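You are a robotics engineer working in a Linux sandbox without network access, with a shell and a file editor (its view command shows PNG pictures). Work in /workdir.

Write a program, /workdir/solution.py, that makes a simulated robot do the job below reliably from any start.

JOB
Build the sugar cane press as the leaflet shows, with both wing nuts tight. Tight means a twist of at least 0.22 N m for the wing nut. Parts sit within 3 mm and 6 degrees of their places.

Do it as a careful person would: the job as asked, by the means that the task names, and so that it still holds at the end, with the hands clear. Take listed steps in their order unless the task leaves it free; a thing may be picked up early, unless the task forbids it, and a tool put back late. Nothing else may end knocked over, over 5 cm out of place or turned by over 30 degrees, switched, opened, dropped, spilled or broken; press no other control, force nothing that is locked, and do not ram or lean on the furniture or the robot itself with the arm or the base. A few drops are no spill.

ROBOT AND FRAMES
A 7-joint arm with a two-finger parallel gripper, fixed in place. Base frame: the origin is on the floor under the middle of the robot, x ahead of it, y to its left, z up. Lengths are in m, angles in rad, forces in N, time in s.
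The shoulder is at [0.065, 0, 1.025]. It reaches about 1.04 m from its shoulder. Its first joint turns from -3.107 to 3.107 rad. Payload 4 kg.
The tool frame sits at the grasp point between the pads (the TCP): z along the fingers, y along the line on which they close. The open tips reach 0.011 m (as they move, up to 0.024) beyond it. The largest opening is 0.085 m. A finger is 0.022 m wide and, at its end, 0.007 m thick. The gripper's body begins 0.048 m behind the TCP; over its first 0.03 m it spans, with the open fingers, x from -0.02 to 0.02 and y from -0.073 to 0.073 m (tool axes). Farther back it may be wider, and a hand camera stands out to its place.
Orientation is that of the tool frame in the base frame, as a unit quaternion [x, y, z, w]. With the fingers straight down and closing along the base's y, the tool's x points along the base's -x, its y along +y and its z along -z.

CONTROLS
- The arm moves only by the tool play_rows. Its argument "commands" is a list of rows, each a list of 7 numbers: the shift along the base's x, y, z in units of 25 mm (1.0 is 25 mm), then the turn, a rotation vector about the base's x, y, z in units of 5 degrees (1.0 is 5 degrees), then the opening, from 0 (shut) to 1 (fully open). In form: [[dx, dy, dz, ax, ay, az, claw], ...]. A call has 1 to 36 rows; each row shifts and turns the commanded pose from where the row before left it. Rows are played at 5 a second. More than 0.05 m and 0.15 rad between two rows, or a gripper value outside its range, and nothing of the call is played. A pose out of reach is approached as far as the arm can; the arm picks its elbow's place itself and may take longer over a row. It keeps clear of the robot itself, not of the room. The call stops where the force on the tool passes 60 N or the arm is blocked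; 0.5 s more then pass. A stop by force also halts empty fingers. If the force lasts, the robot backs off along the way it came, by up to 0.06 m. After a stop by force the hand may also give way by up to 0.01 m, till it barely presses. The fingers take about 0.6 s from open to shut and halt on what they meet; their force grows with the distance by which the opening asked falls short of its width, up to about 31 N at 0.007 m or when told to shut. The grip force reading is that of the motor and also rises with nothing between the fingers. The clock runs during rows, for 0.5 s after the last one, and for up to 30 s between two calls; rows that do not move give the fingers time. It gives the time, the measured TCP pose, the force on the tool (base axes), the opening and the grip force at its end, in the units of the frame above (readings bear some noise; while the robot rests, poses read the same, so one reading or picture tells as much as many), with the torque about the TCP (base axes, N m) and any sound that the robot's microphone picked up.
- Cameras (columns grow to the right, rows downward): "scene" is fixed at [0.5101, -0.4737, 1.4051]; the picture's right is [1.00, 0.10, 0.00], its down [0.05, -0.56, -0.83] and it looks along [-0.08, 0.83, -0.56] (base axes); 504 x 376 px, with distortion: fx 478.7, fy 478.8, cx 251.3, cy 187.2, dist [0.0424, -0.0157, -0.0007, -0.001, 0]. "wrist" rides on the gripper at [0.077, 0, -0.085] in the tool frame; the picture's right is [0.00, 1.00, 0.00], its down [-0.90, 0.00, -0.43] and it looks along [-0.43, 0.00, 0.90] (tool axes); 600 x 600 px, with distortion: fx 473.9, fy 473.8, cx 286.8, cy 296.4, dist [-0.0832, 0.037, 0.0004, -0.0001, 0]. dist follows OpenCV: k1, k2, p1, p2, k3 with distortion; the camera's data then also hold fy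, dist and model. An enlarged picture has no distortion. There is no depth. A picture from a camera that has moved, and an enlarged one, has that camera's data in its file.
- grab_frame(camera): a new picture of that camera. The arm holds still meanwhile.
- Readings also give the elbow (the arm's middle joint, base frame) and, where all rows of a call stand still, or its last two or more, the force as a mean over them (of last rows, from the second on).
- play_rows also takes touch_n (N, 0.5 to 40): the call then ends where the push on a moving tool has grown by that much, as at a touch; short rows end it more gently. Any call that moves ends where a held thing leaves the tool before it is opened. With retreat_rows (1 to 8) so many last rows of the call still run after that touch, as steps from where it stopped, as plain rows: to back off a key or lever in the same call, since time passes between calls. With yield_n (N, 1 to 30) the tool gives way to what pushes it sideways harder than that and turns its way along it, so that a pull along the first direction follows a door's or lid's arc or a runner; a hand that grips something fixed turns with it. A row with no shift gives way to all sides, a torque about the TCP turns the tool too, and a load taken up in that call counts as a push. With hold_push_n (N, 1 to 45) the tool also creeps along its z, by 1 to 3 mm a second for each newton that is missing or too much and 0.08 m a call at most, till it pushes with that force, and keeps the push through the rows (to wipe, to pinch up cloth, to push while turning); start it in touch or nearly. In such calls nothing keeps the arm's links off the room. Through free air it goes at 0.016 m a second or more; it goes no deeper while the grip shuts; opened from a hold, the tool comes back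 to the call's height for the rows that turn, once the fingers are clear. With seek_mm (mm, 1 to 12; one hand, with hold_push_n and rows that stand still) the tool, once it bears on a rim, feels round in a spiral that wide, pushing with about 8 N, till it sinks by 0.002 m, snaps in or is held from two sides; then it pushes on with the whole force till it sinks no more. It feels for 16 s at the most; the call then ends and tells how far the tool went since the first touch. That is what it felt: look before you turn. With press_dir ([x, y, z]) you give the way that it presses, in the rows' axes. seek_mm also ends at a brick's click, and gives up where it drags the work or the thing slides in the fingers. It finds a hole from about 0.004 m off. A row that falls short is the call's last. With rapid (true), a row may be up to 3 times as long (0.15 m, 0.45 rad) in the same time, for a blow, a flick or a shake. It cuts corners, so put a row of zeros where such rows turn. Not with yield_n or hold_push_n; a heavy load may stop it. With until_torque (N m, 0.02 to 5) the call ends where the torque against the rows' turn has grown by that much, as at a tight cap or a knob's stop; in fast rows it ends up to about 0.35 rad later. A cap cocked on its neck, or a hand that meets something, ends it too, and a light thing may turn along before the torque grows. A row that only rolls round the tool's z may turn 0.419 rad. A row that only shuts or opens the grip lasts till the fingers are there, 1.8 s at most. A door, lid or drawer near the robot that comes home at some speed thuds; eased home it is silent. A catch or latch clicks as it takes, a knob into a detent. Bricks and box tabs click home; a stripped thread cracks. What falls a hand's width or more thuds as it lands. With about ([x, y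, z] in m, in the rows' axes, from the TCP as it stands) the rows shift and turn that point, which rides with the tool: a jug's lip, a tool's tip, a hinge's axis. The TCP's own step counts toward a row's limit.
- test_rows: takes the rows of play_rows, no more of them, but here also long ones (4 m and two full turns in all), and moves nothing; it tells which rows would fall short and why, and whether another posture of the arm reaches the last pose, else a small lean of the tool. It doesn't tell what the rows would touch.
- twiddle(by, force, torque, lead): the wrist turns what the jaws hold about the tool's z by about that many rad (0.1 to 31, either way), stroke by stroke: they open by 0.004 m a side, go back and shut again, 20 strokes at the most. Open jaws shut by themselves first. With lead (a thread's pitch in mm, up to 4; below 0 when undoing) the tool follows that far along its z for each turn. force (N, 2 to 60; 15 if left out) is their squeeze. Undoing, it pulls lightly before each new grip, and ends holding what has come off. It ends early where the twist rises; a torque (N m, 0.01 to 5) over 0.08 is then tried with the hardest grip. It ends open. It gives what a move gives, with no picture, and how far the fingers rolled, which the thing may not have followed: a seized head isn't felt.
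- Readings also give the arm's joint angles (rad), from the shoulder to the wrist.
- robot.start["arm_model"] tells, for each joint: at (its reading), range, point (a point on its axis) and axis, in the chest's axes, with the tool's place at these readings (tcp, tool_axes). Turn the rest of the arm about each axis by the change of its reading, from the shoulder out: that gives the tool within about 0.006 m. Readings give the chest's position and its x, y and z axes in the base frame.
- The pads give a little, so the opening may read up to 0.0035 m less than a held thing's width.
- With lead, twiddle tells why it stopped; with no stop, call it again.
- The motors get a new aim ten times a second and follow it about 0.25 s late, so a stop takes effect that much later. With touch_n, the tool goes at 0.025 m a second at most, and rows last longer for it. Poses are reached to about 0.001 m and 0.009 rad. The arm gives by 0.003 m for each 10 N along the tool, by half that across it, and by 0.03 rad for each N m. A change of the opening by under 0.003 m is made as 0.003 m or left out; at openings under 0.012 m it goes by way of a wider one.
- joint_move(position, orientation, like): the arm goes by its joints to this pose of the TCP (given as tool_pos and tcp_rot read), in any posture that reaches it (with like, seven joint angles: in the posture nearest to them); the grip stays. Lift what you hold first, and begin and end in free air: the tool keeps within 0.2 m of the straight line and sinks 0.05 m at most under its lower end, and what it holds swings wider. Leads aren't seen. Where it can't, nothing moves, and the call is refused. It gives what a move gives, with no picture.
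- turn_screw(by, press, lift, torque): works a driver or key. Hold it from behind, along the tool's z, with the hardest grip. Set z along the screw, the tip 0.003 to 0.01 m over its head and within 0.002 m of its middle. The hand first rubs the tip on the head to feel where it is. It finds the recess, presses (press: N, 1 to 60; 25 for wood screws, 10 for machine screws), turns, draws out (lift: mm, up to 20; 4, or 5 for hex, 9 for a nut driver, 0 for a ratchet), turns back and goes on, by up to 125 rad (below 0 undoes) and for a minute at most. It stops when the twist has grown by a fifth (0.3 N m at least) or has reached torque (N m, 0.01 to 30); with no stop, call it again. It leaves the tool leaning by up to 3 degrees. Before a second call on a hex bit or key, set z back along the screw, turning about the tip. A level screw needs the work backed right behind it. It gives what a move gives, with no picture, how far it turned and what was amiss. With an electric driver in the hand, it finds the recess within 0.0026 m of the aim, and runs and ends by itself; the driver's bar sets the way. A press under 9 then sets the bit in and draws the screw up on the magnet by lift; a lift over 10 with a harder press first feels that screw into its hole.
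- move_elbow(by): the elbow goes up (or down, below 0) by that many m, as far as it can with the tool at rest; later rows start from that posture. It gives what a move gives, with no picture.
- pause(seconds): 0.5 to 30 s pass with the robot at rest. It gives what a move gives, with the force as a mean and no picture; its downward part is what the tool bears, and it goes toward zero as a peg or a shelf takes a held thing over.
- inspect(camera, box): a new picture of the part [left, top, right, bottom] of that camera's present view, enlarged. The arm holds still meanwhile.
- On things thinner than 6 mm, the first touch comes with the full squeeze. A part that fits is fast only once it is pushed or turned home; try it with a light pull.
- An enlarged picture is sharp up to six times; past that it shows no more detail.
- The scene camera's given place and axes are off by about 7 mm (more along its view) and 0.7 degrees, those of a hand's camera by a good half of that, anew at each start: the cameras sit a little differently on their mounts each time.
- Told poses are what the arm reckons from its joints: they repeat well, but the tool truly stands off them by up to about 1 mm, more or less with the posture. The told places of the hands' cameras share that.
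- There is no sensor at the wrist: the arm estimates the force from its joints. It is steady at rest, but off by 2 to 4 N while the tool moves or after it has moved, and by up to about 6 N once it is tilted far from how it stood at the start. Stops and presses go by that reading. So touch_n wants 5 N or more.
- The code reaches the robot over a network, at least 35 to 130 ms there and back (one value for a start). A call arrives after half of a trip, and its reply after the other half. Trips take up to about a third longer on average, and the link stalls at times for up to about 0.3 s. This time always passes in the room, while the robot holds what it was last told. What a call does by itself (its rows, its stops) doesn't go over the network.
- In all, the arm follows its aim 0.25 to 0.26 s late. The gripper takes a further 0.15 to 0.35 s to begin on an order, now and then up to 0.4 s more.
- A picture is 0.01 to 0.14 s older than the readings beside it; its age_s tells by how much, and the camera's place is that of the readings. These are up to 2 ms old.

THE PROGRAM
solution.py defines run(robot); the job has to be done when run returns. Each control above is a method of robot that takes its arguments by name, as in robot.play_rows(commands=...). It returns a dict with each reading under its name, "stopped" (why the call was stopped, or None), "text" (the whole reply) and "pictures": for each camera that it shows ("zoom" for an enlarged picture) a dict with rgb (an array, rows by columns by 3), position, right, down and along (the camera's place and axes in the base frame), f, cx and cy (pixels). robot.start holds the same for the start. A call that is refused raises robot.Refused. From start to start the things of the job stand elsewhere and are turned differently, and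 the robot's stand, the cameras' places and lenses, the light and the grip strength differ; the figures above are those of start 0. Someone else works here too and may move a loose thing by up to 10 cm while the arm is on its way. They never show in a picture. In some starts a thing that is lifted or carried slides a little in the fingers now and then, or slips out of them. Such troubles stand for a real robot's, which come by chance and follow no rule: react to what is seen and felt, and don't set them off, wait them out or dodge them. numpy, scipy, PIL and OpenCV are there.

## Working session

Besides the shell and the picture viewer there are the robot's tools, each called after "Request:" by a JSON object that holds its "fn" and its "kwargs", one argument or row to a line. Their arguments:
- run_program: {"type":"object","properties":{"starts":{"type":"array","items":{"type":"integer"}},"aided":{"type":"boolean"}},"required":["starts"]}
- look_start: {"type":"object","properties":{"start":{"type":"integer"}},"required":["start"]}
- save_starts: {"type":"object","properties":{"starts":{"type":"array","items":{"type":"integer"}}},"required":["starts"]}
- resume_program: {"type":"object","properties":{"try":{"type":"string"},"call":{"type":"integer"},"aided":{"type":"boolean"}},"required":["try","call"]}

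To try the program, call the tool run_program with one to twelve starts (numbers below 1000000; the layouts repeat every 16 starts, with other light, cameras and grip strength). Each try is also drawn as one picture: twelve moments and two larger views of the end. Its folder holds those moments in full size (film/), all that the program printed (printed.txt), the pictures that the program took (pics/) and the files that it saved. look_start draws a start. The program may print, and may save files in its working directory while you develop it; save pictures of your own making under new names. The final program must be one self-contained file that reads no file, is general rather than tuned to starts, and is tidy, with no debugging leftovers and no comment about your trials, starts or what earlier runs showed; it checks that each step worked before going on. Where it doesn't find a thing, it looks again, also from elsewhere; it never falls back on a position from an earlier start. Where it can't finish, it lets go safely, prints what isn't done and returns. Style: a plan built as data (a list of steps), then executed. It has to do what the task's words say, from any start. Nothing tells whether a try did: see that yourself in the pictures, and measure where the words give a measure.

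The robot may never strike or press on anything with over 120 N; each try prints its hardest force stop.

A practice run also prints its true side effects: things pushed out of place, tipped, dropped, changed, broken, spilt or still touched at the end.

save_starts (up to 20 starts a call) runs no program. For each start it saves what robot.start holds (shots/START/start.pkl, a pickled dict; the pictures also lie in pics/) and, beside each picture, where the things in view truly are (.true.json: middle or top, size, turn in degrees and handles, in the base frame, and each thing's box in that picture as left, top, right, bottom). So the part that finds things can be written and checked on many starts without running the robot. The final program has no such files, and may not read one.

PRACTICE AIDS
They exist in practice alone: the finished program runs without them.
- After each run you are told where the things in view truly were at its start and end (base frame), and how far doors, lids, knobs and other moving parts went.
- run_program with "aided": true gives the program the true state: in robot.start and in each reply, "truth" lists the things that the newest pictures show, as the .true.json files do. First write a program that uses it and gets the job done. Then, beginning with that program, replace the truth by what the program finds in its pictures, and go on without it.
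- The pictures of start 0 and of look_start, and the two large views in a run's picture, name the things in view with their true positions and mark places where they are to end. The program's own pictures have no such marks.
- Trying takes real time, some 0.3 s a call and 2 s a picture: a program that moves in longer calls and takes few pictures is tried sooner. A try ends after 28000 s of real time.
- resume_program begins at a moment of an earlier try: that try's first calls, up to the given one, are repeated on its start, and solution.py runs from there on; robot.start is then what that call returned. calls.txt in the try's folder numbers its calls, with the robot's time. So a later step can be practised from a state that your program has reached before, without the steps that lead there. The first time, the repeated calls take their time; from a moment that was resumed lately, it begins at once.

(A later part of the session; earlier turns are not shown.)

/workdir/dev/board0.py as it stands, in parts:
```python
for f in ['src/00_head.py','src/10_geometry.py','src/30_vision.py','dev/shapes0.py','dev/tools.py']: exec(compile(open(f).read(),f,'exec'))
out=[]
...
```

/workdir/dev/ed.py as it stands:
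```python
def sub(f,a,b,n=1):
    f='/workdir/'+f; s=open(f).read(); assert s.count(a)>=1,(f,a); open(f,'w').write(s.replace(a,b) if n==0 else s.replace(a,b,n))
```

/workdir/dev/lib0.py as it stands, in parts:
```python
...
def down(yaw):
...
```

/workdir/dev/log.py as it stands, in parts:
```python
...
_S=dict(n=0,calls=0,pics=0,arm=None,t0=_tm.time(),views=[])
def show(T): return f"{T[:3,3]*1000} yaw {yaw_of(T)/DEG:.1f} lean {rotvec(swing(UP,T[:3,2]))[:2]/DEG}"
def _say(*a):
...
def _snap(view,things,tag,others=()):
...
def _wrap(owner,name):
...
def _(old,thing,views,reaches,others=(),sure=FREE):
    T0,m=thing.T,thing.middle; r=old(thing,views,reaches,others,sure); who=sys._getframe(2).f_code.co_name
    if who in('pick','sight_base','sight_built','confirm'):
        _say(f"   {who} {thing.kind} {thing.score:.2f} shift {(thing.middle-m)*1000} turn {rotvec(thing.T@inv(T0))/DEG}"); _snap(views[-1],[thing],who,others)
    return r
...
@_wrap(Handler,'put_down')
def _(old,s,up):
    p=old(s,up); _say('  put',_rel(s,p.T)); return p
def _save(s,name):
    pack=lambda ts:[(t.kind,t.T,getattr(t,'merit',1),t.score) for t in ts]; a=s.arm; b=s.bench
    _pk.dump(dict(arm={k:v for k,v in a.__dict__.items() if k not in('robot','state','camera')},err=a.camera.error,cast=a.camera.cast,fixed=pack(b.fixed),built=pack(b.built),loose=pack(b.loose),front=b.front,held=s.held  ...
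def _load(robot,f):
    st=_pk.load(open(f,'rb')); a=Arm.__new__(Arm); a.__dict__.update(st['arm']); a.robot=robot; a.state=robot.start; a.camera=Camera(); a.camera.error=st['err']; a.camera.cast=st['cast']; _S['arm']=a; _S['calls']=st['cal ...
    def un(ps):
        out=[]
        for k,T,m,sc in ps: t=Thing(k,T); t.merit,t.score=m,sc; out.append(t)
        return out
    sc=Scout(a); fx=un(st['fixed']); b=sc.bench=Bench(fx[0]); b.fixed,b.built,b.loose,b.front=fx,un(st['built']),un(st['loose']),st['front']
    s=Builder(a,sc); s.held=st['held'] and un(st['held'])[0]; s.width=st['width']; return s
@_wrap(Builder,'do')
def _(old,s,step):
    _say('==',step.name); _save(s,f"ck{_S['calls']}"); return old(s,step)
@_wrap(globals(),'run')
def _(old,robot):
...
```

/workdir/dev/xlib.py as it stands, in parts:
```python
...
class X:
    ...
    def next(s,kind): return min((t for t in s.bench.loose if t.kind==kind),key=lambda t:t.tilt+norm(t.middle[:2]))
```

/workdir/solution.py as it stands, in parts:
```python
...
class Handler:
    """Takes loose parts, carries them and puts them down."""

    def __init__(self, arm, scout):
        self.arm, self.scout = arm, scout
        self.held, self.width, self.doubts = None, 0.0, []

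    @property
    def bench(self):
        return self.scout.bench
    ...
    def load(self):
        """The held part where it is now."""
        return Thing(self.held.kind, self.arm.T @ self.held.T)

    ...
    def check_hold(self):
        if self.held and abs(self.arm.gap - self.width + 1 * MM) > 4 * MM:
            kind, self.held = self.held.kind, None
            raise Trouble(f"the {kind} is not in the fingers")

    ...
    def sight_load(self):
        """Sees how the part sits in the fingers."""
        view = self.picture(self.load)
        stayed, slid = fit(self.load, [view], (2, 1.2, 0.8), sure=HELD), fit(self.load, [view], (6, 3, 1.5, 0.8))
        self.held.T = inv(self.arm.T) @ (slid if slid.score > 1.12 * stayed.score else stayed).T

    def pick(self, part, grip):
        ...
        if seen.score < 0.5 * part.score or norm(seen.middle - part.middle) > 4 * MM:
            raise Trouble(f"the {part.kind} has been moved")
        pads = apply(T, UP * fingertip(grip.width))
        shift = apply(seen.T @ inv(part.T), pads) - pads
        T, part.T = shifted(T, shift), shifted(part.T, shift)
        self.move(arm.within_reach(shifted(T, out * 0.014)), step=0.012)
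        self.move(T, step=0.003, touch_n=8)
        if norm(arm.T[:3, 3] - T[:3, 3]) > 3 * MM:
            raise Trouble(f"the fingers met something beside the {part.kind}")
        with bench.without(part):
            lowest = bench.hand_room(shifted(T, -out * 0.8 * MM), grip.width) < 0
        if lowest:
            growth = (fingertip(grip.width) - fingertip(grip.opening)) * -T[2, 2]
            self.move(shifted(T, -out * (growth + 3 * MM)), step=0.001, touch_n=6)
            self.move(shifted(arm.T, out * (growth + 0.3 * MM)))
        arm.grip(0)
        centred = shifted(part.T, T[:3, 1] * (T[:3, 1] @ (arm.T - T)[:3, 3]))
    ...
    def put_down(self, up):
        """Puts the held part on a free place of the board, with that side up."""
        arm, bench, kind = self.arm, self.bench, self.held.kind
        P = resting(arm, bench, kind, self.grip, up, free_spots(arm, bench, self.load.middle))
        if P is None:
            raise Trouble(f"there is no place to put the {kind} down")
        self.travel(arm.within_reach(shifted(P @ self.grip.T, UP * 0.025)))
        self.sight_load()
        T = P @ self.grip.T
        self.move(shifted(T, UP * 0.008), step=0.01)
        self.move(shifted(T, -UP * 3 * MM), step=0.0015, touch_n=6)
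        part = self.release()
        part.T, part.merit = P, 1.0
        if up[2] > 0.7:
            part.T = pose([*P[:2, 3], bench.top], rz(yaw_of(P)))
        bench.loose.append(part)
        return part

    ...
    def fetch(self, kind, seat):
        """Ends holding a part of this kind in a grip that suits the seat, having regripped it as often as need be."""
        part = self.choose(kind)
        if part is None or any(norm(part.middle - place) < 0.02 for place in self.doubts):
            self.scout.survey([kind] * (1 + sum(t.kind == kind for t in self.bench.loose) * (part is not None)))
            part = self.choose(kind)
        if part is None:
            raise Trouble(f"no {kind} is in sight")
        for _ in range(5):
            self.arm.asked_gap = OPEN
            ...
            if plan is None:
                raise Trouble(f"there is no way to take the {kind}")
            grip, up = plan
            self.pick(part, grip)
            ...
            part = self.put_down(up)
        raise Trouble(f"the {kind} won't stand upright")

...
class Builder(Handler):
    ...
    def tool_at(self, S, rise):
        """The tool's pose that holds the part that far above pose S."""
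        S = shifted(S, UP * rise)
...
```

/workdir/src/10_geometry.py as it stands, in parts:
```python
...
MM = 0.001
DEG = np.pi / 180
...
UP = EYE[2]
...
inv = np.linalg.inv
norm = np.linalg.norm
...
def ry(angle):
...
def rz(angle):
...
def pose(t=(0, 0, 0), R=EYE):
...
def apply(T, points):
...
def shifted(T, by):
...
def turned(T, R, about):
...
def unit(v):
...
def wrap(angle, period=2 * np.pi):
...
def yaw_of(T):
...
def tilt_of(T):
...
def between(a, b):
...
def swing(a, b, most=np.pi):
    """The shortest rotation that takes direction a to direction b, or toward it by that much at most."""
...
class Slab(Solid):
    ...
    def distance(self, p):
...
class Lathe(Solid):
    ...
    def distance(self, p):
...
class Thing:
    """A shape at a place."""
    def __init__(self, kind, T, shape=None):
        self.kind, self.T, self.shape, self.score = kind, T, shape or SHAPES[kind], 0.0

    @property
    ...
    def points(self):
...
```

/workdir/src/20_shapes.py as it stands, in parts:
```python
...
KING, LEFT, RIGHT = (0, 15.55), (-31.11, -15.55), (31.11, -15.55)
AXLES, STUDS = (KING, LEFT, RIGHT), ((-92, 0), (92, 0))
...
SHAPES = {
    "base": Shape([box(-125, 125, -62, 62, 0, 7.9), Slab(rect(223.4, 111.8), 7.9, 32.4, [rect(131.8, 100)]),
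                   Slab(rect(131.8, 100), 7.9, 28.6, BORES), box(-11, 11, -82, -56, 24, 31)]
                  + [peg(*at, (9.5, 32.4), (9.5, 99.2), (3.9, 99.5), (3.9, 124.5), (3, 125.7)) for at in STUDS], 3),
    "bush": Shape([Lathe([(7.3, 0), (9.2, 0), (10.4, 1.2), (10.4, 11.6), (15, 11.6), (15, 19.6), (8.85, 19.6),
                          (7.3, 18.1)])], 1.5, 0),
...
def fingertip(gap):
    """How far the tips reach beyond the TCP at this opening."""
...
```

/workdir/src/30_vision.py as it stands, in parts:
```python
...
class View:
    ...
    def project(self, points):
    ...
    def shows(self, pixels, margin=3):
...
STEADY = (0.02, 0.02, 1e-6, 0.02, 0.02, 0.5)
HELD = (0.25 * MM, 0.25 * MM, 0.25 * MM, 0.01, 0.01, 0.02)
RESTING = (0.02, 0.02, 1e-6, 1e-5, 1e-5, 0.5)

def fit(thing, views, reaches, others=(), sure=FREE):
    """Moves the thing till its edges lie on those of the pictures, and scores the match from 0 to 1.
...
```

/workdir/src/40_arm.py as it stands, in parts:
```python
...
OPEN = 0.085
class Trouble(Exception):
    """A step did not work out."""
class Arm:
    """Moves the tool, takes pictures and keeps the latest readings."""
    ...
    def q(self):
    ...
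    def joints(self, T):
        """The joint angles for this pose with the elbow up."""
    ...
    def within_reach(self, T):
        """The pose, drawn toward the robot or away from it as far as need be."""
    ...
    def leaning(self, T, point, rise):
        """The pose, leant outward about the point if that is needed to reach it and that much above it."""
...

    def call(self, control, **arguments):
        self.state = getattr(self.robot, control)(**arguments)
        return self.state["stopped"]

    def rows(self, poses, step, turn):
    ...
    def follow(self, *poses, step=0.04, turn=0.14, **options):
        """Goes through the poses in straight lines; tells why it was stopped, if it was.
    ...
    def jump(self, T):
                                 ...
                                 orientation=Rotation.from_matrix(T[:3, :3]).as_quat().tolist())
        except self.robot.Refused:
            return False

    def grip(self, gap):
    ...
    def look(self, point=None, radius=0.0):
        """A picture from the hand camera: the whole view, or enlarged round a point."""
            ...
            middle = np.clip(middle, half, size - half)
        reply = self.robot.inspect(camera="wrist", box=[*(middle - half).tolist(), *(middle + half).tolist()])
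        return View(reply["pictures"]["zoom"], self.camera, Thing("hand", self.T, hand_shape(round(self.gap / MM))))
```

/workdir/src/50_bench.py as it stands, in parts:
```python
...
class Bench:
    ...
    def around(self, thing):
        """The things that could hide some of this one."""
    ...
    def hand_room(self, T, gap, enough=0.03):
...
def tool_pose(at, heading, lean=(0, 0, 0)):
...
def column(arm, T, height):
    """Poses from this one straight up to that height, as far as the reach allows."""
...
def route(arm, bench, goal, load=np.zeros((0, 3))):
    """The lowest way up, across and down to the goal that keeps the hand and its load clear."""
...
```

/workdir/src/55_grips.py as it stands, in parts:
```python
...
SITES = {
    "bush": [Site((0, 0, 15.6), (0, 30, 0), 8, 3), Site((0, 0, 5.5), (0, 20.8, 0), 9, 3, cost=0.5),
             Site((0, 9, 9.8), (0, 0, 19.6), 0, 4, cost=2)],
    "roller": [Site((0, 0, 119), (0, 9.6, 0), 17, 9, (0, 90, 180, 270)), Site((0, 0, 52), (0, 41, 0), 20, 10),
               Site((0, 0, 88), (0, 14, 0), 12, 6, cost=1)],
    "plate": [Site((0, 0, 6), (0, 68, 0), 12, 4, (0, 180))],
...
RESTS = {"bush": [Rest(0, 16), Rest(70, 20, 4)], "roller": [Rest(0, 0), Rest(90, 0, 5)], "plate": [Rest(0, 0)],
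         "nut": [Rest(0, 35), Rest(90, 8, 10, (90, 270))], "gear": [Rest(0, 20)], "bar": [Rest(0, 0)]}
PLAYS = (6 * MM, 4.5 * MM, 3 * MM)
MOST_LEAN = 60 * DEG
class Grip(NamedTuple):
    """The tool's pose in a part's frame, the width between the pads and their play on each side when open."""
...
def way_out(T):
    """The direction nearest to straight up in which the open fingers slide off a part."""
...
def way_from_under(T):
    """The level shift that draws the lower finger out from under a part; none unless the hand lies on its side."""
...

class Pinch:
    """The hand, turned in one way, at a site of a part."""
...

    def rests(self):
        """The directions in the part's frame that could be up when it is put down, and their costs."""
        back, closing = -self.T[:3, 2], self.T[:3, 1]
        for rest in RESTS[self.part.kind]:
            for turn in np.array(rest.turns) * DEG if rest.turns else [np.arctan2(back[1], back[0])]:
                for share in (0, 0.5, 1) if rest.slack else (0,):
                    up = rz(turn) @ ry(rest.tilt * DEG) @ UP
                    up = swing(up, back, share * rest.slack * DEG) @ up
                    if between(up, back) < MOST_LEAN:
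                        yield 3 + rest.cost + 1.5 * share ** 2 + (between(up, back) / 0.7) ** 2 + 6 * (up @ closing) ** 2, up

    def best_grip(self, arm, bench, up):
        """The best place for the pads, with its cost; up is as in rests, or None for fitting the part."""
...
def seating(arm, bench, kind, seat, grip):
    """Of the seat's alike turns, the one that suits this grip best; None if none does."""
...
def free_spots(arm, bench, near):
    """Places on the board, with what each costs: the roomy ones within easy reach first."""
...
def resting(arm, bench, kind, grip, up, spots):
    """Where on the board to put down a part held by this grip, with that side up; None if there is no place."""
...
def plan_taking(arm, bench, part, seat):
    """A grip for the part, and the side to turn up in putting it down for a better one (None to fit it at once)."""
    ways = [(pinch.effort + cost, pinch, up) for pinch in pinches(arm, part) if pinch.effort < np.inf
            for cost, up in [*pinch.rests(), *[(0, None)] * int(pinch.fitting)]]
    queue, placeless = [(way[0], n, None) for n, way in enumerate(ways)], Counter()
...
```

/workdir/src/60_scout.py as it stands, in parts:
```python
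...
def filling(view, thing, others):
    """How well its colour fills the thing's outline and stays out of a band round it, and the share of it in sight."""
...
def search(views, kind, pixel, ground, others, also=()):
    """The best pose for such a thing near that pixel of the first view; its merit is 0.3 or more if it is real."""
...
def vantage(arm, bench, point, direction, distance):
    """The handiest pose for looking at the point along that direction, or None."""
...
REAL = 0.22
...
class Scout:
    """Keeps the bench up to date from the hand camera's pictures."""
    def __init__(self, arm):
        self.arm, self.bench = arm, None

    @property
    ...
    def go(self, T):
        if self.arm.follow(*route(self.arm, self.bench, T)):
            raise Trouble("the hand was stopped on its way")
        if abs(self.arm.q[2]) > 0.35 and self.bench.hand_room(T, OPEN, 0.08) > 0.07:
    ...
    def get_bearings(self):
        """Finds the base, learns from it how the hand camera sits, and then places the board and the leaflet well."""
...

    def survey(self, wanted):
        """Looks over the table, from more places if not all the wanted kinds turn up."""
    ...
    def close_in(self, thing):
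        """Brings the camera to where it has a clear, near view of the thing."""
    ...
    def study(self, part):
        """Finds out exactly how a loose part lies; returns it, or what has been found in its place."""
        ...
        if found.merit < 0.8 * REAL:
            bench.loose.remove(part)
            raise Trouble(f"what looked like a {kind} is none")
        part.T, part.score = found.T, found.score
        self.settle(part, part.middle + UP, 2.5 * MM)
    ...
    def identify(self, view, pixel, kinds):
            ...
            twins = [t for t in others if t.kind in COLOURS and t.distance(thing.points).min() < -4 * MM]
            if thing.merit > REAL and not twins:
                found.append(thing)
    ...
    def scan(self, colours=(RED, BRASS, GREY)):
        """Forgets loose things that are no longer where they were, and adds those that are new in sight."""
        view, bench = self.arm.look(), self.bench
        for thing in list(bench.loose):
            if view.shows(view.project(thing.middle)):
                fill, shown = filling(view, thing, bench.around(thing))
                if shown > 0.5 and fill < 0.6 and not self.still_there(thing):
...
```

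```bash
cd /workdir && cp -r src src_v1 && cat > src/70_handler.py <<'E'
# ---------------------------------------------------------------- taking and putting down
class Handler:
    """Takes loose parts, carries them and puts them down."""

    def __init__(self, arm, scout):
        self.arm, self.scout = arm, scout
        self.held, self.width, self.doubts = None, 0.0, []

    @property
    def bench(self):
        return self.scout.bench

    @property
    def load(self):
        """The held part where it is now."""
        return Thing(self.held.kind, self.arm.T @ self.held.T)

    @property
    def grip(self):
        return Grip(inv(self.held.T), self.width)

    def check_hold(self):
        if self.held and abs(self.arm.gap - self.width + 1 * MM) > 4 * MM:
            kind, self.held = self.held.kind, None
            raise Trouble(f"the {kind} is not in the fingers")

    def move(self, *poses, **options):
        stopped = self.arm.follow(*poses, **options)
        self.check_hold()
        if stopped and "touch_n" not in options:
            raise Trouble("the hand was stopped on its way")

    def travel(self, T):
        load = self.held.points[::3] if self.held else np.zeros((0, 3))
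        self.move(*route(self.arm, self.bench, T, load))

    def tool_at(self, S, rise):
        """The tool's pose that holds the part that far above pose S."""
        S = shifted(S, UP * rise)
        return self.arm.leaning(S @ self.grip.T, S[:3, 3], 0.0)

    def picture(self, thing):
        return self.arm.look(thing.middle, 1.25 * thing.shape.radius + 0.005)

    def sight_load(self):
        """Sees how the part sits in the fingers."""
        view = self.picture(self.load)
        stayed, slid = fit(self.load, [view], (2, 1.2, 0.8), sure=HELD), fit(self.load, [view], (6, 3, 1.5, 0.8), sure=SLID)
        self.held.T = inv(self.arm.T) @ (slid if slid.score > 1.12 * stayed.score else stayed).T

    def lift_clear(self):
        """Lifts the held part off whatever of the press reaches into it."""
        load, press = self.load, np.concatenate([t.points for t in self.bench.built])
        flat = apply(inv(load.T), press)[:, :2]
        within = ((flat > load.shape.low[:2]) & (flat < load.shape.high[:2])).all(1)
        rise = press[within, 2].max(initial=0) + 0.008 - load.points[:, 2].min()
        if rise > 0 and tilt_of(load.T) < 20 * DEG:
            self.move(self.tool_at(load.T, rise), step=0.006)

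    def pick(self, part, grip):
        arm, bench = self.arm, self.bench
        arm.asked_gap = grip.opening
        T = part.T @ grip.T
        out = way_out(T)
        self.travel(arm.within_reach(shifted(T, out * 0.035)))
        seen = fit(Thing(part.kind, part.T), [self.picture(part)], (4, 2, 1.2), bench.around(part), STEADY)
        if seen.score < 0.5 * part.score or norm(seen.middle - part.middle) > 4 * MM:
            raise Trouble(f"the {part.kind} is not where it was seen")
        pads = apply(T, UP * fingertip(grip.width))
        shift = apply(seen.T @ inv(part.T), pads) - pads
        T, part.T = shifted(T, shift), shifted(part.T, shift)
        self.move(arm.within_reach(shifted(T, out * 0.014)), step=0.012)
        self.move(T, step=0.003, touch_n=8)
        if norm(arm.T[:3, 3] - T[:3, 3]) > 3 * MM:
            raise Trouble(f"the fingers met something beside the {part.kind}")
        bench.loose.remove(part)
        if bench.hand_room(shifted(T, -out * 0.8 * MM), grip.width) < 0:
            growth = (fingertip(grip.width) - fingertip(grip.opening)) * -T[2, 2]
            self.move(shifted(T, -out * (growth + 3 * MM)), step=0.001, touch_n=6)
            self.move(shifted(arm.T, out * (growth + 0.3 * MM)))
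        arm.grip(0)
        centred = shifted(part.T, T[:3, 1] * (T[:3, 1] @ (arm.T - T)[:3, 3]))
        self.held, self.width = Thing(part.kind, inv(arm.T) @ centred), grip.width
        self.check_hold()
        self.move(arm.within_reach(shifted(arm.T, out * 0.012)), step=0.006)
        self.move(arm.within_reach(shifted(arm.T, out * 0.024)), step=0.012)
        self.sight_load()
        self.lift_clear()

    def draw_off(self):
        arm = self.arm
        self.move(arm.within_reach(shifted(arm.T, way_out(arm.T) * 0.012)), step=0.006)
        self.move(arm.within_reach(shifted(arm.T, way_out(arm.T) * 0.035)), step=0.018)

    def release(self):
        arm, self.held = self.arm, None
        if way_from_under(arm.T).any():
            arm.grip(self.width + 4 * MM)
            self.move(shifted(arm.T, way_from_under(arm.T) + UP * 1.5 * MM), step=0.002)
        else:
            arm.grip(self.width + 2 * PLAYS[-1])
        self.draw_off()

    def put_down(self, *ups):
        """Puts the held part on a free place of the board, with the first of these sides up for which there is one."""
        arm, bench, kind = self.arm, self.bench, self.held.kind
        spots = free_spots(arm, bench, self.load.middle)
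        P = next((P for up in ups if (P := resting(arm, bench, kind, self.grip, up, spots)) is not None), None)
        if P is None:
            raise Trouble(f"there is no place to put the {kind} down")
        self.travel(arm.within_reach(shifted(P @ self.grip.T, UP * 0.025)))
        self.sight_load()
        self.move(self.tool_at(P, 8 * MM), step=0.01)
        self.move(self.tool_at(P, -3 * MM), step=0.0015, touch_n=6)
        self.release()
        part = Thing(kind, pose([*P[:2, 3], bench.top], rz(yaw_of(P))) if tilt_of(P) < 45 * DEG else P)
        bench.loose.append(part)
        return part

    def set_aside(self):
        """Puts the held part down upright, or else in any way in which it can rest."""
        self.lift_clear()
        self.sight_load()
        self.put_down(*(up for _, up in sorted(rests(self.held.kind, self.grip.T), key=lambda rest: rest[0])),
                      -self.grip.T[:3, 2])

    def choose(self, kind):
        """The loose part of this kind that lies on the press, or else the one that looks the easiest to take."""
        def bother(part):
            doubts = sum(norm(part.middle - place) < 0.02 for place in self.doubts)
            on_press = part.points[:, 2].min() > self.bench.top + 6 * MM and self.scout.base.distance(part.points).min() < 0.1
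            return (2 * doubts + tilt_of(part.T) + norm(part.middle - self.scout.base.middle)
                    + 2 * (part.merit < 1.4 * REAL) - 4 * on_press)
        return min((t for t in self.bench.loose if t.kind == kind), key=bother, default=None)

    def fetch(self, kind, seat):
        """Ends holding a part of this kind in a grip that suits the seat, having regripped it as often as need be."""
        part = self.choose(kind)
        if part is None:
            raise Trouble(f"no {kind} is in sight")
        for _ in range(6):
            self.arm.asked_gap = OPEN
            self.doubts.append(part.middle)
            part = self.scout.study(part)
            plan = plan_taking(self.arm, self.bench, part, seat)
            if plan is None:
                raise Trouble(f"there is no way to take the {kind}")
            grip, up = plan
            self.pick(part, grip)
            self.doubts.pop()
            if up is None:
                return
            part = self.put_down(up)
        raise Trouble(f"the {kind} won't stand upright")


E
cat > src/80_builder.py <<'E'
# ---------------------------------------------------------------- building
class Step(NamedTuple):
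    """One thing to do; lengths in mm and turns in degrees, in the base's frame."""
    name: str
    action: str
    kind: str
    at: tuple
    height: float
    entry: float = 0.0  # how far above its seat the part first meets the press
    turn: float = 0.0
    guide: str = ""     # the kind of the part that it goes onto, if it is aimed at that


SPINDLES = (("back", KING, 0), ("left", LEFT, 11.25), ("right", RIGHT, 11.25))
POSTS = tuple(zip(("left", "right"), STUDS))
PLAN = [
    *(Step(f"fit the lower {side} bush", "slide", "bush", at, 17, 11.6) for side, at, _ in SPINDLES),
    *(Step(f"fit the {side} roller", "slide", "roller", at, 18.6, 18, turn) for side, at, turn in SPINDLES),
    Step("fit the top plate", "slide", "plate", (0, 0), 99.5, 47.6),
    *(Step(f"fit the upper {side} bush", "slide", "bush", at, 99.9, 46.7, guide="roller") for side, at, _ in SPINDLES),
    *(Step(f"put on the {side} wing nut", "slide", "nut", at, 118.2, 7.5) for side, at in POSTS),
    *(Step(f"tighten the {side} wing nut", "tighten", "nut", at, 111.5) for side, at in POSTS),
    *(Step(f"fit the {side} gear", "key", "gear", at, 119.5, 27.1, turn, "roller") for side, at, turn in SPINDLES),
    Step("fit the turning bar", "key", "bar", KING, 131.5, 15, guide="gear"),
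]
ATTEMPTS = 8
HOME = 2.2 * MM
PITCH = 1.25 * MM
WINGS = SITES["nut"][0]
ANY_TURN = {"nut": range(0, 180, 15), "roller": (0, 30, 60)}


def alike(seat, T, folds):
    """Of the seat's alike turns, the one nearest to pose T."""
    turn = yaw_of(inv(seat) @ T)
    return seat @ pose(R=rz(turn - wrap(turn, 2 * np.pi / folds) if folds else turn))


class Builder(Handler):
    """Fits parts to the press."""

    def seat(self, step):
        return self.scout.base.T @ pose(np.array([*step.at, step.height]) * MM, rz(step.turn * DEG))

    def built(self, kind, at):
        place = apply(self.scout.base.T, np.array([*at, 0]) * MM)
        return min((t for t in self.bench.built if t.kind == kind), key=lambda t: norm((t.middle - place)[:2]))

    def sight_base(self):
        """Sees where the press stands, past the held part; looks again from higher up if it has been moved."""
        arm, scout = self.arm, self.scout
        if not scout.track_base(arm.look(scout.base.middle, 0.1), [self.load]):
            self.move(*column(arm, arm.T, arm.T[2, 3] + 0.15))
            scout.refind_base(arm.look(), [self.load])
            raise Trouble("the press is not where it was seen")

    def sight_built(self, thing, height, radius):
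        view = self.arm.look(apply(thing.T, UP * height), radius)
        return fit(thing, [view], (2, 1, 0.5), [self.load] + self.bench.around(thing), RESTING)

    def hover(self, step, rise):
        """Holds the part that far over its seat and looks at both; returns the seat."""
        S = seating(self.arm, self.bench, step.kind, shifted(self.seat(step), UP * 1.5 * MM), self.grip)
        if S is None:
            raise Trouble(f"the {step.kind} sits badly in the fingers")
        T = shifted(S @ self.grip.T, UP * rise)
        self.travel(self.arm.within_reach(shifted(T, T[:3, 1] * 0.025 * (step.kind == "bar"))))
        self.sight_load()
        self.sight_base()
        return alike(self.seat(step), S, self.held.shape.folds)

    def aim(self, step):
        """Brings the part over its seat; returns the pose to lower it to."""
        low = step.entry * MM + 0.055
        high = max(t.points[:, 2].max() for t in self.bench.built) + 0.03 - self.seat(step)[2, 3]
        if high > low + 0.02:
            self.hover(step, high)
        S = self.hover(step, low)
        if step.guide:
            guide = self.built(step.guide, step.at)
            self.sight_built(guide, guide.shape.high[2] - 0.012, 0.03)
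            S[:2, 3] = guide.T[:2, 3]
            if step.action == "key":
                S = turned(S, rz(wrap(yaw_of(guide.T) - yaw_of(S), np.pi / 2)), S[:3, 3])
        return S

    def height_over(self, S):
        return self.load.T[2, 3] - S[2, 3]

    def lower(self, S, rise):
        """Lowers the part gently to that far above pose S, or till it bears on something."""
        self.move(self.tool_at(S, rise), step=0.002, touch_n=9)

    def feel_in(self, S, depth):
        """Lowers the part to that far above pose S, feeling round wherever it bears on a rim; tells whether it got there."""
        for _ in range(4):
            self.lower(S, depth or -3 * MM)
            height = self.height_over(S)
            if height < depth + HOME:
                return True
            self.arm.seek()
            self.check_hold()
            if self.height_over(S) > height - 1.5 * MM:
                return False
            S[:2, 3] = self.load.T[:2, 3]
            if self.height_over(S) < depth + HOME:
                return True
        return False

    def enter(self, step, depth):
        """Gets the part in, to that far above its seat, aiming anew if need be; returns the seat as felt."""
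        for twist in (0, 4, -4) if step.action == "key" else (0, 0):
            S = self.aim(step) @ pose(R=rz(twist * DEG))
            self.move(self.tool_at(S, step.entry * MM + 0.010), step=0.025)
            if self.feel_in(S, depth):
                return S
            self.lift_clear()
        raise Trouble(f"the {step.kind} does not go in")

    def mesh(self, step, S, engaged):
        """Turns a gear or the bar on its square to where it belongs, and lowers it."""
        self.move(self.tool_at(S, engaged), step=0.004)
        S = turned(S, rz(wrap(yaw_of(self.seat(step)) - yaw_of(S), np.pi / 2)), S[:3, 3])
        for twist in np.array([0, 2, -2, 4, -4, 7, -7, 10, -10]) * DEG if step.kind == "gear" else (0, 0):
            tried = turned(S, rz(twist), S[:3, 3])
            self.move(self.tool_at(tried, engaged), step=0.004, turn=0.05)
            self.lower(tried, -3 * MM)
            if self.height_over(S) < HOME:
                return
        raise Trouble(f"the {step.kind} does not go down")

    def seen_in_place(self, step, turn):
        """The step's part, turned by about that much, if a look shows it in its place; else None."""
        seat = self.seat(step)
        parts = [Thing(step.kind, pose(seat[:3, 3], rz(turn + more * DEG))) for more in ANY_TURN.get(step.kind, (0,))]
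        view, others = self.picture(parts[0]), [t for t in self.bench.around(parts[0]) if t in self.bench.built]
        part = max((fit(t, [view], (3, 1.5, 0.8), others, SEATED) for t in parts), key=lambda t: t.score)
        askew = abs(yaw_of(inv(alike(seat, part.T, 2)) @ part.T)) * (step.kind == "bar")
        in_place = norm((part.T - seat)[:3, 3]) < 3 * MM and askew < 4.5 * DEG
        return part if in_place and part.score * filling(view, part, others)[0] > 1.3 * REAL else None

    def let_go(self, step):
        """Lets go of the part and counts it as built if it is seen in its place."""
        turn = yaw_of(self.load.T)
        self.release()
        part = self.seen_in_place(step, turn)
        if part is None:
            raise Trouble(f"the {step.kind} is not seen in its place")
        self.bench.built.append(part)

    def slide(self, step):
        self.fetch(step.kind, self.seat(step))
        self.enter(step, 0)
        self.let_go(step)

    def key(self, step):
        self.fetch(step.kind, self.seat(step))
        engaged = (step.entry - 11) * MM
        self.mesh(step, self.enter(step, engaged), engaged)
        self.let_go(step)

    def sight_nut(self, nut):
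        """Sees how high a nut stands on its stud, and which way its wings point."""
        view, others = self.picture(nut), self.bench.around(nut)
        options = [Thing("nut", nut.T @ pose(UP * rise * MM, rz(turn * DEG))) for rise in (0, 3) for turn in ANY_TURN["nut"]]
        seen = max((fit(t, [view], (2, 1), others, ON_STUD) for t in options), key=lambda t: t.score)
        if seen.score < 1.5 * REAL:
            raise Trouble("the nut is not seen on its stud")
        nut.T = pose(seen.T[:3, 3], rz(yaw_of(seen.T)))

    def astride(self, nut):
        """The tool's pose at a nut's wings that leaves the last joint the most room for turning it."""
        middle = apply(nut.T, np.array(WINGS.middle) * MM)
        at = middle + UP * (fingertip(WINGS.span[0] * MM) - WINGS.depth * MM)
        poses = [self.arm.leaning(tool_pose(at, yaw_of(nut.T) + side * np.pi / 2), middle, 0.0) for side in (1, -1)]
        return min(poses, key=lambda T: abs(self.arm.joints(T)[6] - 0.8))

    def stroke(self, nut, most, step):
        """Pinches a nut's wings and turns it on; tells whether it bound. Ends open."""
        arm, width, T = self.arm, WINGS.span[0] * MM, self.astride(nut)
        turn = wrap(yaw_of(inv(arm.T) @ T) - arm.joints(arm.T)[6] + arm.joints(T)[6]) + arm.joints(arm.T)[6] - arm.joints(T)[6]
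        arm.roll(turn, 0.4)
        self.move(T, step=0.005)
        arm.grip(width - 8 * MM)
        before, gap = arm.T, arm.gap
        if abs(gap - width) > 3 * MM:
            raise Trouble("the nut's wings are not between the fingers")
        turn = min(most, max(arm.q[6] + 2.0, 1.0))
        bound = arm.roll(turn, step, **({"until_torque": 0.4} if step > 0.1 else {})) or arm.gap < gap - 0.8 * MM
        turn = wrap(yaw_of(inv(before) @ arm.T) - turn / 2) + turn / 2
        arm.grip(width + 9 * MM)
        nut.T = nut.T @ pose(-UP * PITCH * turn / (2 * np.pi), rz(-turn))
        return bool(bound)

    def tighten(self, step):
        """Turns a nut down till it binds, and on slowly till the pads slip on its wings, which takes about 0.4 N m."""
        arm, nut, seat = self.arm, self.built("nut", step.at), self.seat(step)
        arm.asked_gap = WINGS.span[0] * MM + 9 * MM
        self.travel(arm.within_reach(shifted(self.astride(nut), UP * 0.035)))
        self.scout.track_base(arm.look(self.scout.base.middle, 0.1))
        self.sight_nut(nut)
        self.move(self.astride(nut), step=0.003, touch_n=8)
        bound = False
        for _ in range(30):
            firming, bound = bound, self.stroke(nut, *((0.5, 0.025) if bound else (np.pi, 0.3)))
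            nut.T[2, 3] = max(nut.T[2, 3], seat[2, 3])
            if bound:
                self.sight_nut(nut)
                if firming and nut.T[2, 3] < seat[2, 3] + 1.5 * MM:
                    return self.draw_off()
        raise Trouble("the nut does not come tight")

    def free_hand(self):
        """Puts down what the hand holds, opens it and draws it off."""
        if self.held:
            self.set_aside()
        else:
            self.arm.grip(max(self.arm.gap + 8 * MM, self.width + 2 * PLAYS[-1]))
            self.draw_off()

    def recover(self, step, wanted):
        """Frees the hand and looks at everything anew; tells whether the step's part has come to its place after all."""
        arm, scout, place = self.arm, self.scout, self.arm.T[:3, 3] * [1, 1, 0] + UP * self.bench.top
        self.free_hand()
        arm.asked_gap = OPEN
        if step.action == "tighten":
            return False
        part = Thing(step.kind, self.seat(step))
        scout.close_in(part)
        scout.watch_base(arm.look())
        part = self.seen_in_place(step, yaw_of((self.built(step.guide, step.at) if step.guide else part).T))
        if part is not None:
            self.bench.built.append(part)
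            self.bench.loose = [t for t in self.bench.loose if t.kind != part.kind or norm(t.middle - part.middle) > 0.015]
            return True
        scout.look_down_at(place)
        scout.survey(wanted)
        return False

    def carry_out(self, step, wanted):
        """Does one step, trying again after each mishap; tells whether it is done."""
        for attempt in range(ATTEMPTS):
            try:
                if not (attempt and self.recover(step, wanted)):
                    getattr(self, step.action)(step)
                return True
            except Trouble as trouble:
                print(f"To {step.name}: {trouble}.")
        return False

    def stand_back(self):
        arm = self.arm
        if self.held or arm.asked_gap == 0:
            self.free_hand()
        arm.follow(*column(arm, arm.T, max(arm.T[2, 3] + 0.01, self.bench.top + 0.32)))


def kinds_needed(steps):
    return [step.kind for step in steps if step.action != "tighten"]


def run(robot):
    arm, todo = Arm(robot), list(PLAN)
    scout = Scout(arm)
    builder = Builder(arm, scout)
    try:
        scout.get_bearings()
        scout.survey(kinds_needed(todo))
        while todo and builder.carry_out(todo[0], kinds_needed(todo)):
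            todo.pop(0)
        builder.stand_back()
    except Trouble as trouble:
        print(f"Stopping: {trouble}.")
    print("Not done: " + "; ".join(step.name for step in todo) + "." if todo else "The press is built.")
E
python3 - <<'E'
exec(open('/workdir/dev/ed.py').read())
sub('src/10_geometry.py','''        self.kind, self.T, self.shape, self.score = kind, T, shape or SHAPES[kind], 0.0
''','''        self.kind, self.T, self.shape = kind, T, shape or SHAPES[kind]
        self.score, self.merit = 0.0, 1.0
''')
sub('src/30_vision.py','''RESTING = (''','''SLID = (3 * MM, 3 * MM, 3 * MM, 0.15, 0.15, 0.15)
SEATED = (0.02, 0.02, 1e-6, 0.01, 0.01, 0.5)
ON_STUD = (0.2 * MM, 0.2 * MM, 0.02, 1e-3, 1e-3, 0.5)
RESTING = (''')
sub('src/40_arm.py','''    def call(self, control, **arguments):
        self.state = getattr(self.robot, control)(**arguments)
        return self.state["stopped"]
''','''    def ask(self, control, **arguments):
        try:
            return getattr(self.robot, control)(**arguments)
        except self.robot.Refused as refusal:
            raise Trouble(f"the robot refused to {control} ({refusal})") from refusal

    def call(self, control, **arguments):
        self.state = self.ask(control, **arguments)
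        return self.state["stopped"]
''')
sub('src/40_arm.py','''        except self.robot.Refused:
            return False
''','''        except Trouble:
            return False

    def roll(self, angle, step, **options):
        """Turns the tool about its own axis; tells why it was stopped, if it was."""
        n = int(np.ceil(abs(angle) / step + 1e-9))
        row = [0, 0, 0, *(self.T[:3, 2] * angle / n / (5 * DEG)).tolist(), self.asked_gap / OPEN]
        return self.call("play_rows", commands=[row] * n, **options)

    def seek(self):
        """Feels round for a hole under the held part, and pushes it in."""
        self.call("play_rows", commands=[[0, 0, 0, 0, 0, 0, self.asked_gap / OPEN]] * 3,
                  hold_push_n=11, seek_mm=4, press_dir=[0, 0, -1])
''')
sub('src/40_arm.py','''self.robot.inspect(camera="wrist", box=''','''self.ask("inspect", camera="wrist", box=''')
sub('src/55_grips.py','''    def rests(self):
        """The directions in the part's frame that could be up when it is put down, and their costs."""
        back, closing = -self.T[:3, 2], self.T[:3, 1]
        for rest in RESTS[self.part.kind]:
            for turn in np.array(rest.turns) * DEG if rest.turns else [np.arctan2(back[1], back[0])]:
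                for share in (0, 0.5, 1) if rest.slack else (0,):
                    up = rz(turn) @ ry(rest.tilt * DEG) @ UP
                    up = swing(up, back, share * rest.slack * DEG) @ up
                    if between(up, back) < MOST_LEAN:
                        yield 3 + rest.cost + 1.5 * share ** 2 + (between(up, back) / 0.7) ** 2 + 6 * (up @ closing) ** 2, up

''','')
sub('src/55_grips.py','''class Pinch:''','''def rests(kind, T):
    """With the tool at this pose in a part's frame: the directions that could be up in putting it down, and their costs."""
    back, closing = -T[:3, 2], T[:3, 1]
    for rest in RESTS[kind]:
        for turn in np.array(rest.turns) * DEG if rest.turns else [np.arctan2(back[1], back[0])]:
            for share in (0, 0.5, 1) if rest.slack else (0,):
                up = rz(turn) @ ry(rest.tilt * DEG) @ UP
                up = swing(up, back, share * rest.slack * DEG) @ up
                if between(up, back) < MOST_LEAN:
                    yield 3 + rest.cost + 1.5 * share ** 2 + (between(up, back) / 0.7) ** 2 + 6 * (up @ closing) ** 2, up


class Pinch:''')
sub('src/55_grips.py','*pinch.rests()','*rests(part.kind, pinch.T)')
sub('src/60_scout.py','''        self.arm, self.bench = arm, None
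''','''        self.arm, self.bench, self.phantoms = arm, None, []
''')
sub('src/60_scout.py','''    def survey(self, wanted):''','''    def carry_press(self, T):
        change = T @ inv(self.base.T)
        for thing in self.bench.built:
            thing.T = change @ thing.T

    def track_base(self, view, held=()):
        """Moves the press to where the picture shows it, if that is close by; tells whether it is."""
        seen = fit(Thing("base", self.base.T), [view], (4, 2, 0.8), [*held, *self.bench.around(self.base)], RESTING)
        if seen.score > 0.4:
            self.carry_press(seen.T)
        return seen.score > 0.4

    def refind_base(self, view, held=()):
        """Looks for the press farther from where it stood."""
        was = self.base.T
        found = search([view], "base", view.project(self.base.middle), was[2, 3], list(held))
        self.carry_press(pose([*found.T[:2, 3], was[2, 3]], rz(yaw_of(was) + wrap(yaw_of(found.T) - yaw_of(was), np.pi))))
        if not self.track_base(view, held):
            self.carry_press(was)

    def watch_base(self, view):
        """Checks that the press still stands where it did, if the picture has it well in sight."""
        base, others = self.base, self.bench.around(self.base)
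        if view.shows(view.project(base.points)).mean() > 0.6 and filling(view, base, [])[1] > 0.5:
            seen = fit(Thing("base", base.T), [view], (4, 2), others, RESTING)
            if seen.score < 0.3 or norm(seen.middle - base.middle) > 3 * MM:
                self.refind_base(view)

    def look_down_at(self, point):
        T = vantage(self.arm, self.bench, point, [*(0.2 * unit((point - self.arm.shoulder)[:2])), -1], 0.36)
        if T is not None:
            self.go(T)
            self.scan()

    def survey(self, wanted):''')
sub('src/60_scout.py','''            bench.loose.remove(part)
            raise Trouble(f"what looked''','''            bench.loose.remove(part)
            self.phantoms.append(middle)
            raise Trouble(f"what looked''')
sub('src/60_scout.py','''            if thing.merit > REAL and not twins:''','''            doubted = any(norm(thing.middle - place) < 0.02 for place in self.phantoms)
            if thing.merit > (1.5 if doubted else 1) * REAL and not twins:''')
sub('src/60_scout.py','''        view, bench = self.arm.look(), self.bench
''','''        view, bench = self.arm.look(), self.bench
        if bench.built and len(colours) > 1:
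            self.watch_base(view)
''')
sub('dev/log.py',"if who in('pick','sight_base','sight_built','confirm'):","if who in('pick','track_base','sight_built') or who=='watch_base' and thing.score<0.42:")
sub('dev/log.py',"""@_wrap(Builder,'do')
def _(old,s,step):
    _say('==',step.name); _save(s,f"ck{_S['calls']}"); return old(s,step)
""","""@_wrap(Builder,'carry_out')
def _(old,s,step,wanted):
    _say('==',step.name); _S['step']=PLAN.index(step); _save(s,f"ck{_S['calls']}"); return old(s,step,wanted)
@_wrap(Builder,'recover')
def _(old,s,*a):
    _say('!! recover'); _save(s,f"rc{_S['calls']}"); return old(s,*a)
@_wrap(globals(),'filling')
def _(old,view,thing,others):
    r=old(view,thing,others)
    if sys._getframe(2).f_code.co_name=='seen_in_place': _say(f"   placed {thing.kind} {thing.score:.2f} fill {r[0]:.2f} shown {r[1]:.2f}"); _snap(view,[thing],'placed',others)
    return r
@_wrap(Builder,'seen_in_place')
def _(old,s,step,turn):
    r=old(s,step,turn); _say('   in place:',r and show(inv(s.seat(step))@r.T)); r or _snap(_S['last'],[],'notplaced'); return r
@_wrap(Builder,'sight_nut')
def _(old,s,nut):
    T=nut.T
    try: old(s,nut)
    finally: _say('   nut',show(inv(T)@nut.T),f"height {(nut.T[2,3]-s.scout.base.T[2,3])*1000-111.5:.1f}"); _snap(_S['last'],[nut],'nut')
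@_wrap(Arm,'roll')
def _(old,s,angle,step,**k):
    g=s.gap; r=old(s,angle,step,**k); st=s.state
    if step<0.39: _say(f"   roll {angle:.2f} gap {g*1000:.1f}>{s.gap*1000:.1f} F {np.array(st['ft_force'])} M {np.round(st['ft_torque'],2).tolist()} q7 {s.q[6]:.2f} q3 {s.q[2]:.2f} gf {st['grip_force']}")
    return r
@_wrap(Arm,'seek')
def _(old,s):
    p=s.T[:3,3]; old(s); _say('   SEEK',(s.T[:3,3]-p)*1000)
def _resume(path,recover=False):
    def run(robot):
        try:
            b=_load(robot,path); todo=PLAN[_S['step']:]
            if recover and b.recover(todo[0],kinds_needed(todo)): todo.pop(0)
            while todo and b.carry_out(todo[0],kinds_needed(todo)): todo.pop(0)
            b.stand_back(); print('LEFT',[s.name for s in todo])
        except Exception: print(_tb.format_exc()[-1500:])
    return run
""")
sub('dev/log.py',"calls=_S['calls']),open","calls=_S['calls'],step=_S.get('step')),open")
sub('dev/log.py',"_S['calls']=st['calls']\n","_S['calls']=st['calls']; _S['step']=st.get('step') or 10\n")
sub('dev/log.py',"""def _(old,s,up):
    p=old(s,up);""","""def _(old,s,*up):
    p=old(s,*up);""")
E
echo "run=_resume('/workdir/runs/024_start3/ck436.pkl')" > dev/t6.py; python3 dev/build.py dev/log.py dev/t6.py
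```

```text
2020 lines
```

Request:
{"fn": "resume_program", "kwargs": {
  "try": "024_start3",
  "call": 436
}}

```text
start 3: the program ran to its end; ended at 1111 s after 415 calls; force stops 0; side effects: none; picture: runs/036_start3/film.png
truly, at the start (base frame, m): red press base middle [0.4, 0.357, 0.817], turned -45.0 degrees; brass bush middle [-0.002, 0.525, 0.762], turned -54.0 degrees; brass bush middle [0.077, 0.588, 0.762], turned -28.0 degrees; fluted roller middle [0.171, 0.569, 0.816], turned -12.0 degrees; iron gear middle [0.664, 0.025, 0.758], turned -129.0 degrees; brass bush middle [0.104, 0.644, 0.762], turned 134.0 degrees; brass bush middle [0.103, 0.534, 0.762], turned 117.0 degrees; fluted roller middle [0.422, 0.515, 0.816], turned 125.0 degrees; iron gear middle [0.416, 0.072, 0.758], turned 167.0 degrees; brass bush middle [0.25, 0.559, 0.762], turned -49.0 degrees; brass bush middle [0.201, 0.655, 0.762], turned -148.0 degrees; fluted roller middle [0.327, 0.556, 0.816], turned -155.0 degrees; iron gear middle [0.538, 0.054, 0.758], turned 68.0 degrees; red top plate middle [0.647, 0.223, 0.766], turned -45.0 degrees; turning bar middle [0.293, 0.251, 0.787], turned -45.0 degrees; wing nut middle [0.567, 0.374, 0.76], turned 37.0 degrees
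truly, at the end (base frame, m): red press base middle [0.4, 0.357, 0.817], turned -45.0 degrees; fluted roller middle [0.417, 0.332, 0.84], turned -34.0 degrees; iron gear middle [0.417, 0.331, 0.882], turned 56.0 degrees; iron gear middle [0.418, 0.375, 0.882], turned -136.0 degrees; fluted roller middle [0.374, 0.375, 0.84], turned -122.0 degrees; iron gear middle [0.374, 0.375, 0.882], turned 57.0 degrees; red top plate middle [0.407, 0.364, 0.862], turned -45.0 degrees; turning bar middle [0.417, 0.375, 0.923], turned -45.0 degrees; wing nut middle [0.342, 0.429, 0.879], turned 107.0 degrees; wing nut middle [0.472, 0.299, 0.879], turned -75.0 degrees; green work board middle [0.375, 0.332, 0.756], turned -45.0 degrees; bar rest middle [0.296, 0.254, 0.762], turned -45.0 degrees
_rows stop: stopped in row 12: the held thing left the tool; the commanded pose is now the measured on F [ 0.4 -0.9  0.5] gap 20.1 q3 -0.31 ['heard: thud']
To fit the right gear: the gear is not in the fingers.
[1011s c772] !! recover
[1018s c777]    call joint_move stop:  F [0.  0.2 0.4] gap 84.8 q3 -0.04 
[1018s c779]    placed gear 0.07 fill 0.04 shown 0.90
[1018s c779]    in place: None
[1024s c781]    call joint_move stop:  F [-0.4  0.2  1. ] gap 84.8 q3 0.02 
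[1024s c784]   scan +gear[269, 6, 12]t14m0.41
[1034s c790]   scan -nut[-31, -156, 17]t131m0.26
[1038s c792] survey {'bar': 1, 'gear': 1}
[1045s c798]   study gear score 0.70 moved 5.8 tilt 0 [269.3   5.7   0.1] yaw 43.0 lean [-0.   0.1]
[1045s c798]   plan w48.1 play 6.0 lean 0 up None 0.2s
[1048s c800]    pick gear 0.67 shift [-0.   0.2  0. ] turn [ 0.2  0.3 -0. ]
[1051s c802]    guarded8 free left [-0.3  0.3  0.2] F [-1.  -0.3  2.7]
[1055s c806]    load 0.69 gap 47.9 shift [ 0.5  0.  -0.4] turn [-0. -0.  0.]
[1061s c808]    load 0.75 gap 47.9 shift [-1.3 -0.1 -0.4] turn [-0.   0.1  0.1]
[1061s c809]    track_base base 0.55 shift [-0.8 -0.1 -0. ] turn [-0.   0.  -0.1]
[1061s c810]    sight_built roller 0.40 shift [ 0.3  0.1 -0. ] turn [ 0.  -0.  -6.1]
[1065s c812]    guarded9 free left [0.1 0.2 0.3] F [-0.4  0.4  2. ]
[1071s c816]    guarded9 free left [ 0.3 -0.1  2.9] F [-1.5 -0.4  2.5]
[1074s c820]    placed gear 0.80 fill 0.85 shown 0.86
[1074s c820]    in place: [-0.1  0.4  0. ] yaw 179.9 lean [-0.1  0.1]
[1074s c820] == fit the turning bar
[1079s c822]    call joint_move stop:  F [-0.6 -0.7  0.4] gap 85.2 q3 -0.06 
[1083s c828]   study bar score 0.65 moved 14.7 tilt 0 [  -0.7 -114.4    2.6] yaw 0.1 lean [-0.3  0.1]
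[1083s c828]   plan w18.0 play 6.0 lean 0 up None 0.0s
[1087s c830]    pick bar 0.71 shift [-0.2  0.2  0. ] turn [ 1.  -1.7  0.1]
[1089s c832]    guarded8 free left [0.2 0.2 0.9] F [-0.2 -0.2  1.7]
[1093s c836]    load 0.73 gap 18.0 shift [ 0.1 -0.2  0.3] turn [-0.1 -0.2 -0.1]
[1097s c838]    load 0.73 gap 18.0 shift [0.  0.1 0.1] turn [-0.1  0.2  0. ]
[1097s c839]    track_base base 0.55 shift [ 1.2  0.7 -0. ] turn [ 0.  -0.   0.4]
[1097s c840]    sight_built gear 0.78 shift [-1.  -0.9 -0. ] turn [-0.   0.  -1.2]
[1102s c842]    guarded9 free left [ 0.2 -0.3 -0.1] F [-1.6  1.4  0.3]
[1106s c846]    guarded9 free left [-0.7  0.9  3.6] F [-0.5 -0.2 -0.3]
[1110s c850]    placed bar 0.73 fill 0.75 shown 0.55
[1110s c850]    in place: [-1.  -1.6  0. ] yaw 0.1 lean [-0.  0.]
LEFT []
```

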